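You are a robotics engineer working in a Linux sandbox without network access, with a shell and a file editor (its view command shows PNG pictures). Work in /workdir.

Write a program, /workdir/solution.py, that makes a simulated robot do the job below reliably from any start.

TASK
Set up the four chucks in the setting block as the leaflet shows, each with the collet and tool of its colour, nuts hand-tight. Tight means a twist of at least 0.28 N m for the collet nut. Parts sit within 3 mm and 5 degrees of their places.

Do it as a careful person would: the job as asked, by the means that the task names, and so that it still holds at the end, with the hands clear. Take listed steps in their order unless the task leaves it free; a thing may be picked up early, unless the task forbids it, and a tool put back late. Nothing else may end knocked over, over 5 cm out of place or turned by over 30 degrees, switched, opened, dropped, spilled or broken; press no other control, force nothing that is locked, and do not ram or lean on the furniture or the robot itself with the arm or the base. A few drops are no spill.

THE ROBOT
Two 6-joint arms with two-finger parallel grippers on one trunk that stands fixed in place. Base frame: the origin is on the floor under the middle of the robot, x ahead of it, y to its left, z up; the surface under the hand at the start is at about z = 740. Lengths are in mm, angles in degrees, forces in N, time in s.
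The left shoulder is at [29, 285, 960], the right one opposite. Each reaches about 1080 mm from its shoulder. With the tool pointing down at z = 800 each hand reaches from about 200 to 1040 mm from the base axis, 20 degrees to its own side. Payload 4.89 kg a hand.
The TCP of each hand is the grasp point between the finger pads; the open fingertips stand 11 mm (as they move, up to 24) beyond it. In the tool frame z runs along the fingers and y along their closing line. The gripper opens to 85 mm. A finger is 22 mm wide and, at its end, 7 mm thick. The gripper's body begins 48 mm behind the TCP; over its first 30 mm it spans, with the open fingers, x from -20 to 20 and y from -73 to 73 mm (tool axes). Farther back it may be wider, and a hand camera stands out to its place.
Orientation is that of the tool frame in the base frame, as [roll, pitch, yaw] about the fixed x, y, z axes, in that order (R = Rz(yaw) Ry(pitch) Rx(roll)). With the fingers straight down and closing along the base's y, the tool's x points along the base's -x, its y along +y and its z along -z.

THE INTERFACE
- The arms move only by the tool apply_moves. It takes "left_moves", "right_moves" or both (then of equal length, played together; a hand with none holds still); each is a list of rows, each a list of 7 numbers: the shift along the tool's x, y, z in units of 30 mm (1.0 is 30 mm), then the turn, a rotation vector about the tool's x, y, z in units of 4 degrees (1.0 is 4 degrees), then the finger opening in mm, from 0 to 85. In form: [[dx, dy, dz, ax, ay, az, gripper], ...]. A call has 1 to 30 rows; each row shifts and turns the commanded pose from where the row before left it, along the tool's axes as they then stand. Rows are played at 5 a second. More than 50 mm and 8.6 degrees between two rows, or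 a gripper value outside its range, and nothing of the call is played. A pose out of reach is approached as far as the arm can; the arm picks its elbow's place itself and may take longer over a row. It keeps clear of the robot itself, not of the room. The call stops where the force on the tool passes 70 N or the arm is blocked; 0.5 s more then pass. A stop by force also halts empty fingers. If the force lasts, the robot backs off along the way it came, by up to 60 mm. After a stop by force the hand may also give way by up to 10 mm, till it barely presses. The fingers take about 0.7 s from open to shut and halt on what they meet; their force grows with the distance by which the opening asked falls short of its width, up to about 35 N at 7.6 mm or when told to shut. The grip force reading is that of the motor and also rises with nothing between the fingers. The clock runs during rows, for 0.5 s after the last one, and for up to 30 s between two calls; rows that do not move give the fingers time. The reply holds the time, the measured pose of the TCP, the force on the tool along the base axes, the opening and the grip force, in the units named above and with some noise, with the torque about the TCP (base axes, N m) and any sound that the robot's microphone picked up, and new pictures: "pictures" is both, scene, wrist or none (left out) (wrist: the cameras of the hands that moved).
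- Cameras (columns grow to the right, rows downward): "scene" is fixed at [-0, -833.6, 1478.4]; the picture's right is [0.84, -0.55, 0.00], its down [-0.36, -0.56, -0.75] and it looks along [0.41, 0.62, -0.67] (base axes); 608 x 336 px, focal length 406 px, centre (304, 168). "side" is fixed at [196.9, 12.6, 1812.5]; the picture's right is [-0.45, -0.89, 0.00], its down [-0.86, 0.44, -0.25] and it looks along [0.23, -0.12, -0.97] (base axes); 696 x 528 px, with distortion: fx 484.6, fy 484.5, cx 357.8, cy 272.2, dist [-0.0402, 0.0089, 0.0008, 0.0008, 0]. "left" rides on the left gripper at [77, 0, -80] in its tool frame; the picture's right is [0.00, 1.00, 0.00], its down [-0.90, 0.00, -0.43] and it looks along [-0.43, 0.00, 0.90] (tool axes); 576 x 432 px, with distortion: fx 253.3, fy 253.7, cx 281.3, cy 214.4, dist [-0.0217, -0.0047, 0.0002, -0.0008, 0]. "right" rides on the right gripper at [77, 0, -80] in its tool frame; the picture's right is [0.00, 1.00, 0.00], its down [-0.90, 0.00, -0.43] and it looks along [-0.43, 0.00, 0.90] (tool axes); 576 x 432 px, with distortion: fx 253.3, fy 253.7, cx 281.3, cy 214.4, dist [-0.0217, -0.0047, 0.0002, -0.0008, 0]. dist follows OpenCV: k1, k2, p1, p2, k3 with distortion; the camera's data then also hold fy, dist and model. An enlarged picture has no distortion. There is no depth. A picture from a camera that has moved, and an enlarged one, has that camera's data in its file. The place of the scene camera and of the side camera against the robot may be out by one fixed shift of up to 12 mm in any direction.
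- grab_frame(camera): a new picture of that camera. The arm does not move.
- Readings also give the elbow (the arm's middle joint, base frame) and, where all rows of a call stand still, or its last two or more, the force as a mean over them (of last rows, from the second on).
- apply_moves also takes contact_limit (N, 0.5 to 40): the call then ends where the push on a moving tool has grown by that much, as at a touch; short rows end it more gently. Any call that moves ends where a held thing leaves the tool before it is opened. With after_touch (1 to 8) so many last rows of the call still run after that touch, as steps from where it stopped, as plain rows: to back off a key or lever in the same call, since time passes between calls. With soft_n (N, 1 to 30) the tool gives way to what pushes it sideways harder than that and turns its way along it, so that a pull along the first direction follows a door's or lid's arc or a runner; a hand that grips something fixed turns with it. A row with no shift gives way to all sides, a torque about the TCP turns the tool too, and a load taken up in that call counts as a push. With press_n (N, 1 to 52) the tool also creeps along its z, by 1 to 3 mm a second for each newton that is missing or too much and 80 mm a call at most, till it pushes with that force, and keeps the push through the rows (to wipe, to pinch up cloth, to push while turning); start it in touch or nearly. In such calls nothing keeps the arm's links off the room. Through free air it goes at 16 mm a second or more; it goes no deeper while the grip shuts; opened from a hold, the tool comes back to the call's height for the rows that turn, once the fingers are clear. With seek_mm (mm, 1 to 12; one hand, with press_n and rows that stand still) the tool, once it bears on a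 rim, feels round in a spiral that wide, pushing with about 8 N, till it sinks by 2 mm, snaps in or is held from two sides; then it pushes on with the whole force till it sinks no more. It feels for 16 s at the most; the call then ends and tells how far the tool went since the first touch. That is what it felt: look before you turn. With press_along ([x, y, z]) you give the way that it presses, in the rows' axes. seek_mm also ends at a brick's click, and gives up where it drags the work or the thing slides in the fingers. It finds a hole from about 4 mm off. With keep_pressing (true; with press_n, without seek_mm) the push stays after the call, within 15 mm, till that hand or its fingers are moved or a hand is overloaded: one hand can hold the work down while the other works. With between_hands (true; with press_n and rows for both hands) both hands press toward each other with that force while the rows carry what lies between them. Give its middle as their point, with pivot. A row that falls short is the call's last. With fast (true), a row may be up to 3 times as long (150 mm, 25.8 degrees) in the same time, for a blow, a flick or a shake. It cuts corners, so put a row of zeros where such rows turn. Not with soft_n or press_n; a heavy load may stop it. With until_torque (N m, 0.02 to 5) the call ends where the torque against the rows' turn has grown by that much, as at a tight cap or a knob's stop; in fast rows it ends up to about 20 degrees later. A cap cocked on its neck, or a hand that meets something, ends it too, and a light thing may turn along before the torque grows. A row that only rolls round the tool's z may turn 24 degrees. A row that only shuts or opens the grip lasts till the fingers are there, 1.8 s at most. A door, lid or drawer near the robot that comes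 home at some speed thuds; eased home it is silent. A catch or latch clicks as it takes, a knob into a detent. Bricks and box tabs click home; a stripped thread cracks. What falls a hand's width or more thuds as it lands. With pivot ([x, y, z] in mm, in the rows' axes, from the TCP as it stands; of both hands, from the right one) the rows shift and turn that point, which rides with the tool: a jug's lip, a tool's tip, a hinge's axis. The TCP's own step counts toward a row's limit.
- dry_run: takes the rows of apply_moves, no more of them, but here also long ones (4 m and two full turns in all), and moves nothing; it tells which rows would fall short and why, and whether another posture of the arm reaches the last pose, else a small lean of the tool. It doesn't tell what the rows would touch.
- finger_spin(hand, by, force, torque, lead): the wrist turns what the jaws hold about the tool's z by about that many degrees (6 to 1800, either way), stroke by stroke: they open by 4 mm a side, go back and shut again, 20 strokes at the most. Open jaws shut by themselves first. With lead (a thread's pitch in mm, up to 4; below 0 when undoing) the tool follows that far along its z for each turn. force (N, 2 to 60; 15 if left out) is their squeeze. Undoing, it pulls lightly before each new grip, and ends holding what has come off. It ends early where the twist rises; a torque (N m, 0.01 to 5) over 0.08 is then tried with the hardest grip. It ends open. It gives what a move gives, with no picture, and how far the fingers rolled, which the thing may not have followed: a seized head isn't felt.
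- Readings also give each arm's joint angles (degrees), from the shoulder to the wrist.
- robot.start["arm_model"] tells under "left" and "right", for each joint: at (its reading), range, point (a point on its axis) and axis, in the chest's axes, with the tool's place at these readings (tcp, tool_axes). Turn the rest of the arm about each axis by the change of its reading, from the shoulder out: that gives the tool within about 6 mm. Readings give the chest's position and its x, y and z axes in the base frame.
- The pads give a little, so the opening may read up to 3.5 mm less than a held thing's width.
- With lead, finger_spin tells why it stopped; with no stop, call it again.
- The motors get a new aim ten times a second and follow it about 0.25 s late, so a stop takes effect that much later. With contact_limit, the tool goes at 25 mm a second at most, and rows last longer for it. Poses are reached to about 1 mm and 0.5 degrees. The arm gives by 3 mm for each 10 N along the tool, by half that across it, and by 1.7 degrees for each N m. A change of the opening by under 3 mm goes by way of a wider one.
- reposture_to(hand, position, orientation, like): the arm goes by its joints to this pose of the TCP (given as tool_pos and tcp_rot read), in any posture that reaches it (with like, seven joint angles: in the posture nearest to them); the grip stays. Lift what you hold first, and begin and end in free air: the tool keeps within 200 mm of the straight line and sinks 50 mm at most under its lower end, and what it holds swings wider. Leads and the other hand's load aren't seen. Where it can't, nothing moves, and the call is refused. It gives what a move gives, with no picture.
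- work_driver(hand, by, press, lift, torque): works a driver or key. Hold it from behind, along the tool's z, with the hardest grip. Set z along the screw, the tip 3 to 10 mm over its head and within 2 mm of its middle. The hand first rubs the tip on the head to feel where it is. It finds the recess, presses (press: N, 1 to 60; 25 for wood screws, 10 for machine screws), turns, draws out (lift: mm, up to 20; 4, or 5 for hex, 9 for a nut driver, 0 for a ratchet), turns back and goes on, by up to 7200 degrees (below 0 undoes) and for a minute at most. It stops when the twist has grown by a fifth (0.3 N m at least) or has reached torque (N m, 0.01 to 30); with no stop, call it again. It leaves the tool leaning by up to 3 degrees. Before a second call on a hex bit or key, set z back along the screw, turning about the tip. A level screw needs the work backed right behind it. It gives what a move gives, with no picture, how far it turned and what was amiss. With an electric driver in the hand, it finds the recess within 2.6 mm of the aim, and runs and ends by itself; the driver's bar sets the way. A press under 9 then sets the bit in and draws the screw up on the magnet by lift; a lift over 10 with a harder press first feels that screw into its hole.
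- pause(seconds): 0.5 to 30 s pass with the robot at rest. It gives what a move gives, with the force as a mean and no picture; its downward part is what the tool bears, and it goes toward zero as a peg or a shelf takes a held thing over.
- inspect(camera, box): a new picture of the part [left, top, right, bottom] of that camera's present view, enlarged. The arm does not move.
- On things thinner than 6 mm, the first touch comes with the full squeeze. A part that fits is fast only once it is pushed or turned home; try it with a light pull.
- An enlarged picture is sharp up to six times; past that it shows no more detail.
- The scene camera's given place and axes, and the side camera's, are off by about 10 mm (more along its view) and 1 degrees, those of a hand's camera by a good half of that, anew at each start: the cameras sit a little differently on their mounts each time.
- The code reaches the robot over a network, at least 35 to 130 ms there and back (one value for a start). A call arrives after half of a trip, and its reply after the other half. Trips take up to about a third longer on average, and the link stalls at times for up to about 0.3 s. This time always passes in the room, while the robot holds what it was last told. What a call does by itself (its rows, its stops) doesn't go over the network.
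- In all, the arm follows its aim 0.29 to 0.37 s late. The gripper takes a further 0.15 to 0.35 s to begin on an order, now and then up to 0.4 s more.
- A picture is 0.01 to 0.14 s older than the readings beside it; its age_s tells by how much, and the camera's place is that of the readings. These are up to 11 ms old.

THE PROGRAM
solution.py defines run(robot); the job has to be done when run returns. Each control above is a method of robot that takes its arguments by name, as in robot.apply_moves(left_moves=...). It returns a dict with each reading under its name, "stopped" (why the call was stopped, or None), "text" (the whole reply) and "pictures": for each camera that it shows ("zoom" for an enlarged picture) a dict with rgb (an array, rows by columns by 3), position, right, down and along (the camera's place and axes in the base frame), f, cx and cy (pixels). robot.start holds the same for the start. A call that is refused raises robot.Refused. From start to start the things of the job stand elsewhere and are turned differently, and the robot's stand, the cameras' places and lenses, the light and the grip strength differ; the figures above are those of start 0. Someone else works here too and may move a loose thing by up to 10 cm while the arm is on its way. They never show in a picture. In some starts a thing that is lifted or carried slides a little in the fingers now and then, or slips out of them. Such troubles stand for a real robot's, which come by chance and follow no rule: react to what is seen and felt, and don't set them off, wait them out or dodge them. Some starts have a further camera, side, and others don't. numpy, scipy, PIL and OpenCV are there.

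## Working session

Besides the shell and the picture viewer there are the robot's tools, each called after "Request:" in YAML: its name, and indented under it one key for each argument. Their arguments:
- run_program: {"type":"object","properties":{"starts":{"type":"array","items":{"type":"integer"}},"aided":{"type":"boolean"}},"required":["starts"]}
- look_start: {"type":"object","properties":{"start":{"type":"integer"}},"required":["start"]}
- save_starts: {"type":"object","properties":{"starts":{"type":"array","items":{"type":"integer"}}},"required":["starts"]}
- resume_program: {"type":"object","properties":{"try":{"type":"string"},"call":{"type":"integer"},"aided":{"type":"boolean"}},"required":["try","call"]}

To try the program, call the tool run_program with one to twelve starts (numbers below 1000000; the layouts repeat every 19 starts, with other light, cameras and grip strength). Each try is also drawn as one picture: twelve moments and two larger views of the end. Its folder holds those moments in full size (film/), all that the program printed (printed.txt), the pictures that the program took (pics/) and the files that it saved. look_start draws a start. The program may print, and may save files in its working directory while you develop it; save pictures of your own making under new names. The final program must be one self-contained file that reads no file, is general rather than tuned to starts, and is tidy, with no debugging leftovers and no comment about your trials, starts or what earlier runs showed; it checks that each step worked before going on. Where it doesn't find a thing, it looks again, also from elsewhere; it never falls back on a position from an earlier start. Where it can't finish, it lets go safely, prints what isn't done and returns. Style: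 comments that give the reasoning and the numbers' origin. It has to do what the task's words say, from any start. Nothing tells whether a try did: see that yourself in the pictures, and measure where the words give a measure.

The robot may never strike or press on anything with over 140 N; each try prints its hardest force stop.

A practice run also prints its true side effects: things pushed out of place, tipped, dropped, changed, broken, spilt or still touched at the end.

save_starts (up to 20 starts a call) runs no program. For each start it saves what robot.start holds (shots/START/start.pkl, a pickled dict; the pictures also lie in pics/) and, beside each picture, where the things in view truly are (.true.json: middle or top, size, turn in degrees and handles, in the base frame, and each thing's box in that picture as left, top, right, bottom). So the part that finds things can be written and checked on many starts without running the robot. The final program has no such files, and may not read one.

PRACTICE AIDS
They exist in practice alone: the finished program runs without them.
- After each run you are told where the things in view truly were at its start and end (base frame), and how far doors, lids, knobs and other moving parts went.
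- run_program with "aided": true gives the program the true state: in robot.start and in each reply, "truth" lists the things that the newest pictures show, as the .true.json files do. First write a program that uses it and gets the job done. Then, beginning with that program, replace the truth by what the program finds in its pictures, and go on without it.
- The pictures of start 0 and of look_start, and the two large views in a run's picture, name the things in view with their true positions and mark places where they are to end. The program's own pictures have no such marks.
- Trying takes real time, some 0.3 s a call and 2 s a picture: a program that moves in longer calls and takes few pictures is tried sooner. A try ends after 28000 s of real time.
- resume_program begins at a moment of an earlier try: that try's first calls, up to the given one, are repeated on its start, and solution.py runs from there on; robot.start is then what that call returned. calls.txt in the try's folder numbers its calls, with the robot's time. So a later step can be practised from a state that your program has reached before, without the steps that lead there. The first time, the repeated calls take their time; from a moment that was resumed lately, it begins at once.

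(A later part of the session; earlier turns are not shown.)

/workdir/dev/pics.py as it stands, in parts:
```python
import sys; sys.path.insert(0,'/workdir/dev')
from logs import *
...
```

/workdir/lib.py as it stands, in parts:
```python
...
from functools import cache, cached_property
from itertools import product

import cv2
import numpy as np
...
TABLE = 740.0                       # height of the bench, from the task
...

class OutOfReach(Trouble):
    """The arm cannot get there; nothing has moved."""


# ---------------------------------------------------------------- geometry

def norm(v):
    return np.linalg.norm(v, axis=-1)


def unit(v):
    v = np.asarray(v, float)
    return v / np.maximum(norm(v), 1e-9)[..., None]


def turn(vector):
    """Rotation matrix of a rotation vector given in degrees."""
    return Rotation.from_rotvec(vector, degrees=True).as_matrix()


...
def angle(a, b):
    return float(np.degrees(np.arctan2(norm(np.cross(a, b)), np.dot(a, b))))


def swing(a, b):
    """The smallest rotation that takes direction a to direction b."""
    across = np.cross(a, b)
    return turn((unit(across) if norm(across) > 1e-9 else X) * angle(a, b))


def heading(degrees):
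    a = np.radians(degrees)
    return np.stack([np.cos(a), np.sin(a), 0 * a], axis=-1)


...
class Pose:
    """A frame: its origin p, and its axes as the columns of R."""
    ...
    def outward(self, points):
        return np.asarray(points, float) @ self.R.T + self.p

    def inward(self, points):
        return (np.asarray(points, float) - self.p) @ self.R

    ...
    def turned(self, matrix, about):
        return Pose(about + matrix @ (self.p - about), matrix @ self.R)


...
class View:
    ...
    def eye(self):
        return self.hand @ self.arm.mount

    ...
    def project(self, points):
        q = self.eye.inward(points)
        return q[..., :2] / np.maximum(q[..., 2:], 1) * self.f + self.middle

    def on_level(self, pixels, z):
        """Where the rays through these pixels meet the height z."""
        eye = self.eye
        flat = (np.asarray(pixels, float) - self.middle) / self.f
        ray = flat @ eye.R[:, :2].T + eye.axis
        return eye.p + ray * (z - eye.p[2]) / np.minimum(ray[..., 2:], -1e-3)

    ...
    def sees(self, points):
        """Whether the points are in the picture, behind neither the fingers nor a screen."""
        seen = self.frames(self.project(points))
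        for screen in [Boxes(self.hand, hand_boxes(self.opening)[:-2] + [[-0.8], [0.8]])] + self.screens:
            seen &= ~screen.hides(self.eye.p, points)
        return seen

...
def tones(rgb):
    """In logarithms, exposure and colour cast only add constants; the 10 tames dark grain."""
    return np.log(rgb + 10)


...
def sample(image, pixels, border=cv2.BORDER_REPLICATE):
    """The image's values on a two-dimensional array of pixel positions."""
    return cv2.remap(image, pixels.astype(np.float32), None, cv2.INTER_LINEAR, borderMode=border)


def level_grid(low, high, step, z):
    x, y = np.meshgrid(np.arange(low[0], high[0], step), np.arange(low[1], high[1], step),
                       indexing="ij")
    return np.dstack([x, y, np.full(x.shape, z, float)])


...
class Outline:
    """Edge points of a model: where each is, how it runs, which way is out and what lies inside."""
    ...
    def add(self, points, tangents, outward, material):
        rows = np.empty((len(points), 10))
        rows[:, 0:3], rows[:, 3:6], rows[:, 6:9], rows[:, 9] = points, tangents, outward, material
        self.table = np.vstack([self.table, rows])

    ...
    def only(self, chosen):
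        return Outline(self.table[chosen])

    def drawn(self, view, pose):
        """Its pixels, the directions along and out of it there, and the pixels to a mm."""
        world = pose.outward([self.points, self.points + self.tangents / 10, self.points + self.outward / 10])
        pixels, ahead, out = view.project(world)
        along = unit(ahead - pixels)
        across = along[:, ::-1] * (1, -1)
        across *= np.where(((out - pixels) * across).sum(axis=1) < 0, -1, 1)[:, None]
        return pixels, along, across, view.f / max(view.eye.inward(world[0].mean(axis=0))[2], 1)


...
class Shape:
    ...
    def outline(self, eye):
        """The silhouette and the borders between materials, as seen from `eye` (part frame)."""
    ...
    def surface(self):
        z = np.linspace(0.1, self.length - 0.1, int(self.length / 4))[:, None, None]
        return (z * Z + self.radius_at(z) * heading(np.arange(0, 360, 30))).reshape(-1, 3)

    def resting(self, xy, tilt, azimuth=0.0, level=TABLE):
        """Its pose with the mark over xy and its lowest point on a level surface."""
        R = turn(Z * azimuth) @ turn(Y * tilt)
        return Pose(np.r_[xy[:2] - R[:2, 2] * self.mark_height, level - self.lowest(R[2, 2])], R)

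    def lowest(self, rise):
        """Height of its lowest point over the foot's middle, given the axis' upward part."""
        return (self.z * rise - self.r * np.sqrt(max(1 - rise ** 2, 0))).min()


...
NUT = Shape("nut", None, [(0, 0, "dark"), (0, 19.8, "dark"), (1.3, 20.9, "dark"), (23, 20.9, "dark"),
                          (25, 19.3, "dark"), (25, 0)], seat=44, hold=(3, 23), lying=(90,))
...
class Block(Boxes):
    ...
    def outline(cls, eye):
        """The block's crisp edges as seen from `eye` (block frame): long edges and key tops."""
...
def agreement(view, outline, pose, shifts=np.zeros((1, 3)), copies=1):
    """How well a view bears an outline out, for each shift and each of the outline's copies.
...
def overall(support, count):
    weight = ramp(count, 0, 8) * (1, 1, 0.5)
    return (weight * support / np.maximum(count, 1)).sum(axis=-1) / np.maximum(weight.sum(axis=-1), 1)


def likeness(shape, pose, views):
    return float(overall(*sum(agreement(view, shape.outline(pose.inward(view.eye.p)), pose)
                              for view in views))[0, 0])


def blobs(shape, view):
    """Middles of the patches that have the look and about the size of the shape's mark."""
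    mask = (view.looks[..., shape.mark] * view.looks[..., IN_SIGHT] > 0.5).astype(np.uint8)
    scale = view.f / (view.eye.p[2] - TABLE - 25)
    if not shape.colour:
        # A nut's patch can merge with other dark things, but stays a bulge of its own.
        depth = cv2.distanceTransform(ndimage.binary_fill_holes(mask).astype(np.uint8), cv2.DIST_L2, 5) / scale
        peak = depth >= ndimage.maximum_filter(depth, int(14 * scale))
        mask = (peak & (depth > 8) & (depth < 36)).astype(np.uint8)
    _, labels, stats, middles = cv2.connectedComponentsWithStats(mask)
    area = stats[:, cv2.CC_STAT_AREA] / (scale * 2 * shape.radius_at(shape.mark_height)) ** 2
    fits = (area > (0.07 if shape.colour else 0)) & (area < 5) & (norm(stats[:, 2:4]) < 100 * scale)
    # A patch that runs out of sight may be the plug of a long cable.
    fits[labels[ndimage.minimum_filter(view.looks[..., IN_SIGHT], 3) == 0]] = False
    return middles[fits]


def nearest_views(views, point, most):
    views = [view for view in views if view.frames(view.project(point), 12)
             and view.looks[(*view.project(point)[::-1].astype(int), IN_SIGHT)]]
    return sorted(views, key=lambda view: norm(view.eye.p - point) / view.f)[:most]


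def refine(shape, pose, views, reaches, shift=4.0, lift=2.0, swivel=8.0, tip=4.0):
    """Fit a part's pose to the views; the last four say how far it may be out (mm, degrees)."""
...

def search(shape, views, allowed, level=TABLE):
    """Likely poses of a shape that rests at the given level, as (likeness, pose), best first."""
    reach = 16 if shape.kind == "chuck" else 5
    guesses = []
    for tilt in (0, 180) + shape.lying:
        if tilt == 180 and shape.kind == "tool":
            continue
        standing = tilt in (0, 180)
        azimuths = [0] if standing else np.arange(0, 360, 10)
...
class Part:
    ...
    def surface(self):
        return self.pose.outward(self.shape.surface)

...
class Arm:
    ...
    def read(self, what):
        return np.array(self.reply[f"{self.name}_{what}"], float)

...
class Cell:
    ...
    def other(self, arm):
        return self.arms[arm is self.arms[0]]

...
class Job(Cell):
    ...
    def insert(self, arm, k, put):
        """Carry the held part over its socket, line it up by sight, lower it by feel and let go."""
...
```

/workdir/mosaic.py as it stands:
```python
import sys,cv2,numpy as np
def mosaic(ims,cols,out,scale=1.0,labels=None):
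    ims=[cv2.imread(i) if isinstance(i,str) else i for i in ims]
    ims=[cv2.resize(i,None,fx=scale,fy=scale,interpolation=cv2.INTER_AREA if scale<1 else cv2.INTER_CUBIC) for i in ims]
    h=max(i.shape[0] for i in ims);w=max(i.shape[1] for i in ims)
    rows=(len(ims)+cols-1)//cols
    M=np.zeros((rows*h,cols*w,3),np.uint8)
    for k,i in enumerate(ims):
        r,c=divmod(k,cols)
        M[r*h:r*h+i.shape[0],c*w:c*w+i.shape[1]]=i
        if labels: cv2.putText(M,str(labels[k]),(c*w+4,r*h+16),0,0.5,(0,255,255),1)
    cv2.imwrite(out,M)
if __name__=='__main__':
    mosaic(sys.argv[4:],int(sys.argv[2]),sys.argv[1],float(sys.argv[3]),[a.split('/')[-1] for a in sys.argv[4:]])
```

View /workdir/v/p.png

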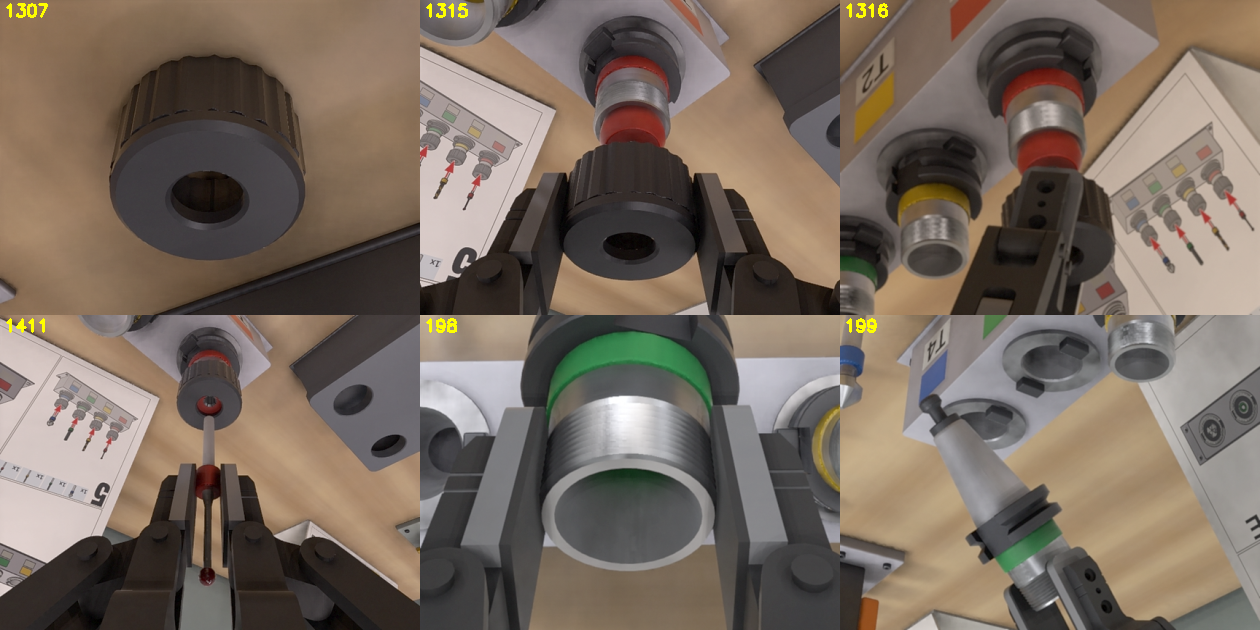

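```bash
cd /workdir && git init -q 2>/dev/null; printf 'runs\nshots\nv\npics\n__pycache__\n' > .gitignore; git add -A >/dev/null; git -c user.email=a@b -c user.name=me commit -qm first; cat > dev/ed.py <<'EOF'
import re
def sub(path, old, new):
    path='/workdir/src/'+path+'.py'; s=open(path).read()
    assert s.count(old)==1, (path, s.count(old), old[:60])
    open(path,'w').write(s.replace(old,new))
def between(path, first, upto, new):
    """replace from `first` up to (not including) `upto` (None: end of file)"""
    path='/workdir/src/'+path+'.py'; s=open(path).read()
    assert s.count(first)==1,(path,s.count(first),first)
    i=s.index(first); j=s.index(upto,i+1) if upto else len(s)
    open(path,'w').write(s[:i]+new+s[j:])
EOF
python3 - <<'EOF'
import sys; sys.path.insert(0,'/workdir/dev')
from ed import *
between('10_base','class OutOfReach','# ------','''def cheapest(options):
    """Tuples that begin with a cost, in order and without the impossible ones."""
    return sorted((option for option in options if option[0] < np.inf), key=itemgetter(0))


def best_first(finds):
    """Tuples that begin with a score, in order."""
    return sorted(finds, key=itemgetter(0), reverse=True)


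''')
sub('10_base','from itertools import product\n','from itertools import product\nfrom operator import itemgetter\n')
sub('35_shapes','''    def resting(self, xy, tilt, azimuth=0.0, level=TABLE):
        """Its pose with the mark over xy and its lowest point on a level surface."""
        R = turn(Z * azimuth) @ turn(Y * tilt)
        return Pose(np.r_[xy[:2] - R[:2, 2] * self.mark_height, level - self.lowest(R[2, 2])], R)
''','''    def placed(self, mark, axis):
        return Pose(mark - axis * self.mark_height, swing(Z, axis))

    def resting(self, xy, tilt, azimuth=0.0):
        """Its pose with the mark over xy and its lowest point on the bench."""
        R = turn(Z * azimuth) @ turn(Y * tilt)
        return Pose(np.r_[xy[:2] - R[:2, 2] * self.mark_height, TABLE - self.lowest(R[2, 2])], R)
''')
between('42_search','def search(',None,'''def search(shape, views, allowed):
    """Likely poses of a shape that rests on the bench, as (likeness, pose), best first."""
    reach = 16 if shape.kind == "chuck" else 5
    guesses = []
    # Tools cannot stand on their tips, and which way up a nut is shows only from near by.
    for tilt in (0,) + (180,) * (shape.kind in ("chuck", "collet")) + shape.lying:
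        standing = tilt in (0, 180)
        azimuths = [0] if standing else np.arange(0, 360, 10)
        span, step = (reach, 2.5) if standing else (reach / 2, reach / 2)
        shifts = level_grid((-span, -span), (span + 1, span + 1), step, 0).reshape(-1, 3)
        height = shape.resting(0 * X, tilt).outward(Z * shape.mark_height)[2]
        seeds = np.vstack([view.on_level(blobs(shape, view), height) for view in views])
        seeds = seeds[allowed(seeds)]
        # A lying part looks much the same from anywhere above, so one fan of outlines serves.
        fan = Outline()
        top = shape.outline(shape.resting(0 * X, tilt).inward(Z * (TABLE + 400))).thinned(90)
        for pose in (shape.resting(0 * X, tilt, azimuth) for azimuth in azimuths):
            fan.add(pose.outward(top.points), top.tangents @ pose.R.T, top.outward @ pose.R.T, top.materials)
        while len(seeds):
            same = norm(seeds - seeds[0]) < 4 + reach / 2
            seed, seeds = seeds[same].mean(axis=0), seeds[~same]
            chosen, pose = nearest_views(views, seed, 6 if standing else 3), shape.resting(seed, tilt)
            if len(chosen) < 2:
                continue
            scores = overall(*sum(
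                agreement(view, shape.outline(pose.inward(view.eye.p)), pose, shifts) if standing else
                agreement(view, fan, Pose(seed * (1, 1, 0)), shifts, len(azimuths)) for view in chosen))
            i, j = np.unravel_index(scores.argmax(), scores.shape)
            guesses.append((scores[i, j], seed + shifts[i], tilt, azimuths[j]))

    found, tried = [], []
    for score, mark, tilt, azimuth in best_first(guesses):
        if score < 0.3 or len(tried) >= (5 if shape.colour else 8):
            break
        pose = shape.resting(mark, tilt, azimuth)
        if any(norm(mark - other) < 12 and angle(pose.axis, axis) < 40 for other, axis in tried):
            continue
        tried += [(mark, pose.axis)]
        chosen = nearest_views(views, mark, 6)
        pose, _ = refine(shape, pose, chosen, (5, 4, 3), tip=0.5 if tilt in (0, 180) else 6)
        found.append((likeness(shape, pose, chosen), pose))
    return best_first(found)


def sightings(shape, views, allowed):
    """Points at any height where several views agree on a patch like the shape's mark, best first."""
    patches = [blobs(shape, view) for view in views]
    points = np.vstack([view.on_level(pixels, TABLE + z)
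                        for view, pixels in zip(views, patches) for z in range(6, 180, 3)])
    points = points[allowed(points)]
    votes, voters = np.zeros((2, len(points)))
    for view, pixels in zip(views, patches):
        miss = norm(view.project(points)[:, None] - pixels).min(axis=1, initial=1e3)
        votes += np.exp(-(miss * norm(points - view.eye.p) / view.f / (2 + shape.radius / 2)) ** 2)
        voters += view.sees(points)
    scores, found = (votes - 1) / (voters + 1), []
    while scores.max(initial=0) > 0.1:
        found.append(points[scores.argmax()])
        scores[norm((points - found[-1]) * (1, 1, 0.4)) < 25] = 0
    return found


def orient(shape, mark, views):
    """The best (likeness, pose) for a shape whose mark is about here, however it is turned."""
    cube = np.array(list(product((-1, 0, 1), repeat=3)), float)

    def scored(mark, axis, step):
        pose = shape.placed(mark, axis)
        scores = overall(*sum(agreement(view, shape.outline(pose.inward(view.eye.p)).thinned(120), pose, cube * step)
                              for view in views))[:, 0]
        return scores.max(), mark + cube[scores.argmax()] * step, axis

    def narrowed(_, mark, axis):
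        for degrees, step in ((12, 3), (8, 2), (4, 1)):
            cone = unit(Z + np.radians(degrees) * heading(np.arange(0, 360, 60))) @ swing(Z, axis).T
            _, mark, axis = best_first(scored(mark, each, step) for each in [axis, *cone])[0]
        pose, _ = refine(shape, shape.placed(mark, axis), views, (3, 2, 1.5, 1), lift=4, tip=8)
        return likeness(shape, pose, views), pose

    # Directions about 22 degrees apart, and then a closer search round the six best that differ.
    axes = [turn(Z * azimuth) @ turn(Y * tilt) @ Z for tilt in np.arange(0, 181, 22.5)
            for azimuth in np.linspace(0, 360, 1 + int(15 * np.sin(np.radians(tilt))), endpoint=False)]
    starts = []
    for start in best_first(scored(mark, axis, 1 + shape.radius / 5) for axis in axes):
        if len(starts) < 6 and all(angle(start[2], other[2]) > 35 for other in starts):
            starts.append(start)
    return best_first(narrowed(*start) for start in starts)[0]


def right_way_round(pose, views):
    """A nut's pose with its axis toward the end with the small hole (8 mm radius; the thread has 16)."""
    flipped, evidence = pose @ Pose(Z * NUT.length, turn(X * 180)), 0
    radii = np.arange(5, 18.1, 0.5)
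    for view, (end, sign) in product(views, ((pose, 1), (flipped, -1))):
        face = end.outward(Z * NUT.length + radii[:, None, None] * heading(np.arange(0, 360, 10)))
        facing = unit(view.eye.p - face[0, 0]) @ end.axis
        if facing > 0.2:
            tone = tones(sample(view.rgb, view.project(face)))
            edges = norm(tone[3:] - tone[:-3]).clip(0, 0.3) * view.sees(face[-1])
            evidence += sign * facing * (edges[:8].max(axis=0) - edges[-8:].max(axis=0)).mean()
    return pose if evidence >= 0 else flipped
''')
sub('42_search','''    return middles[fits]
''','''    return middles[fits & view.sees(view.on_level(np.nan_to_num(middles), TABLE))]
''')
sub('30_fit','''    def drawn(self''','''    def thinned(self, most):
        return self.only(slice(None, None, 1 + len(self.table) // most))

    def drawn(self''')
EOF
cat dev/t_s2.py | head -40; sed -n 1,200p dev/t_plan.py
```

```text
import sys;sys.path.insert(0,'dev')
from logs import *
from lib import *
from mosaic import mosaic
ims=[];lab=[]
for s,sh,tr in eval(sys.argv[1]):
  r=calibrated(f'runs/006_start{s}')
  allowed=lambda p:(abs(p-r.block.pose.p)[:,:2]<(310,600)).all(1)
  T=[t for t in r.truth if shape_of(t['name']) is sh]
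  if tr>=0: p=Pose(np.array(T[tr]['centre'])-Z*sh.length/2)
  else: p=[p for _,p in search(sh,r.sv,allowed) if tr==-2 or all(norm(p.outward(Z*sh.length/2)-t['centre'])>6 for t in T)][0]
  c=p.outward(Z*sh.mark_height);V=nearest_views(r.sv,c,5)
  for v in (V*5)[:4]:
    u=(v.project(c)*3).astype(int)+90;a=agreement(v,sh.outline(p.inward(v.eye.p)),p)[:,0,0]
    for base in(None,cv2.resize(matim(v),None,fx=3,fy=3,interpolation=cv2.INTER_NEAREST)):
        ims.append(np.pad(draw(v,[(p,sh.outline)] if base is not None else [],3,base),((90,90),(90,90),(0,0)))[u[1]-90:u[1]+90,u[0]-90:u[0]+90]);lab.append('' if base is not None else str((100*a[0]/(a[1]+1e-3)).astype(int)))
mosaic(ims,8,'v/a.png',1,lab)
import sys;sys.path.insert(0,'dev')
from logs import *
from lib import *
import time
Arm.objection=lambda a,p:''
for s in map(int,sys.argv[1:]):
  r=calibrated(f'runs/006_start{s}');j=Job(r.robot);j.arms=[r.arms['right'],r.arms['left']];j.block=r.block
  t=time.time();j.take_stock(r.sv);print('start',s,len(j.loose),'%.0fs'%(time.time()-t))
  for shapes in (CHUCKS,COLLETS,[NUT]*4,TOOLS):
    o=[]
    for k in sorted(range(4),key=lambda k:j.awkwardness(shapes[k])):
        sh=shapes[k];part=min([p for p in j.loose if p.shape is sh],key=lambda p:norm(p.mark-j.block.socket(k)));t=time.time()
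        P=Planner(j,part);p=P.plan(j.seat_goals(k,sh))
        f=lambda x:'%.0f/%.0f'%(angle(x.axis,-Z),lean_and_yaw(x.R)[1])
        o.append('%s%s %s %.1fs'%(sh.name,'(L)'*int(part.pose.axis[2]<.9),'NONE' if not p else '%s %s>%s g%.0f'%(p.arm.name[0],f(p.take),f(p.put),j.clearance(p.take.outward(hand_points(p.opening)),P.others)),time.time()-t))
        j.loose.remove(part);j.stacks[k].append(Part(sh,j.seat(k,sh).shifted(-3*Z*(sh is NUT))))
    print('  ',' | '.join(o),flush=True)bash: git: command not found
bash: git: command not found
```

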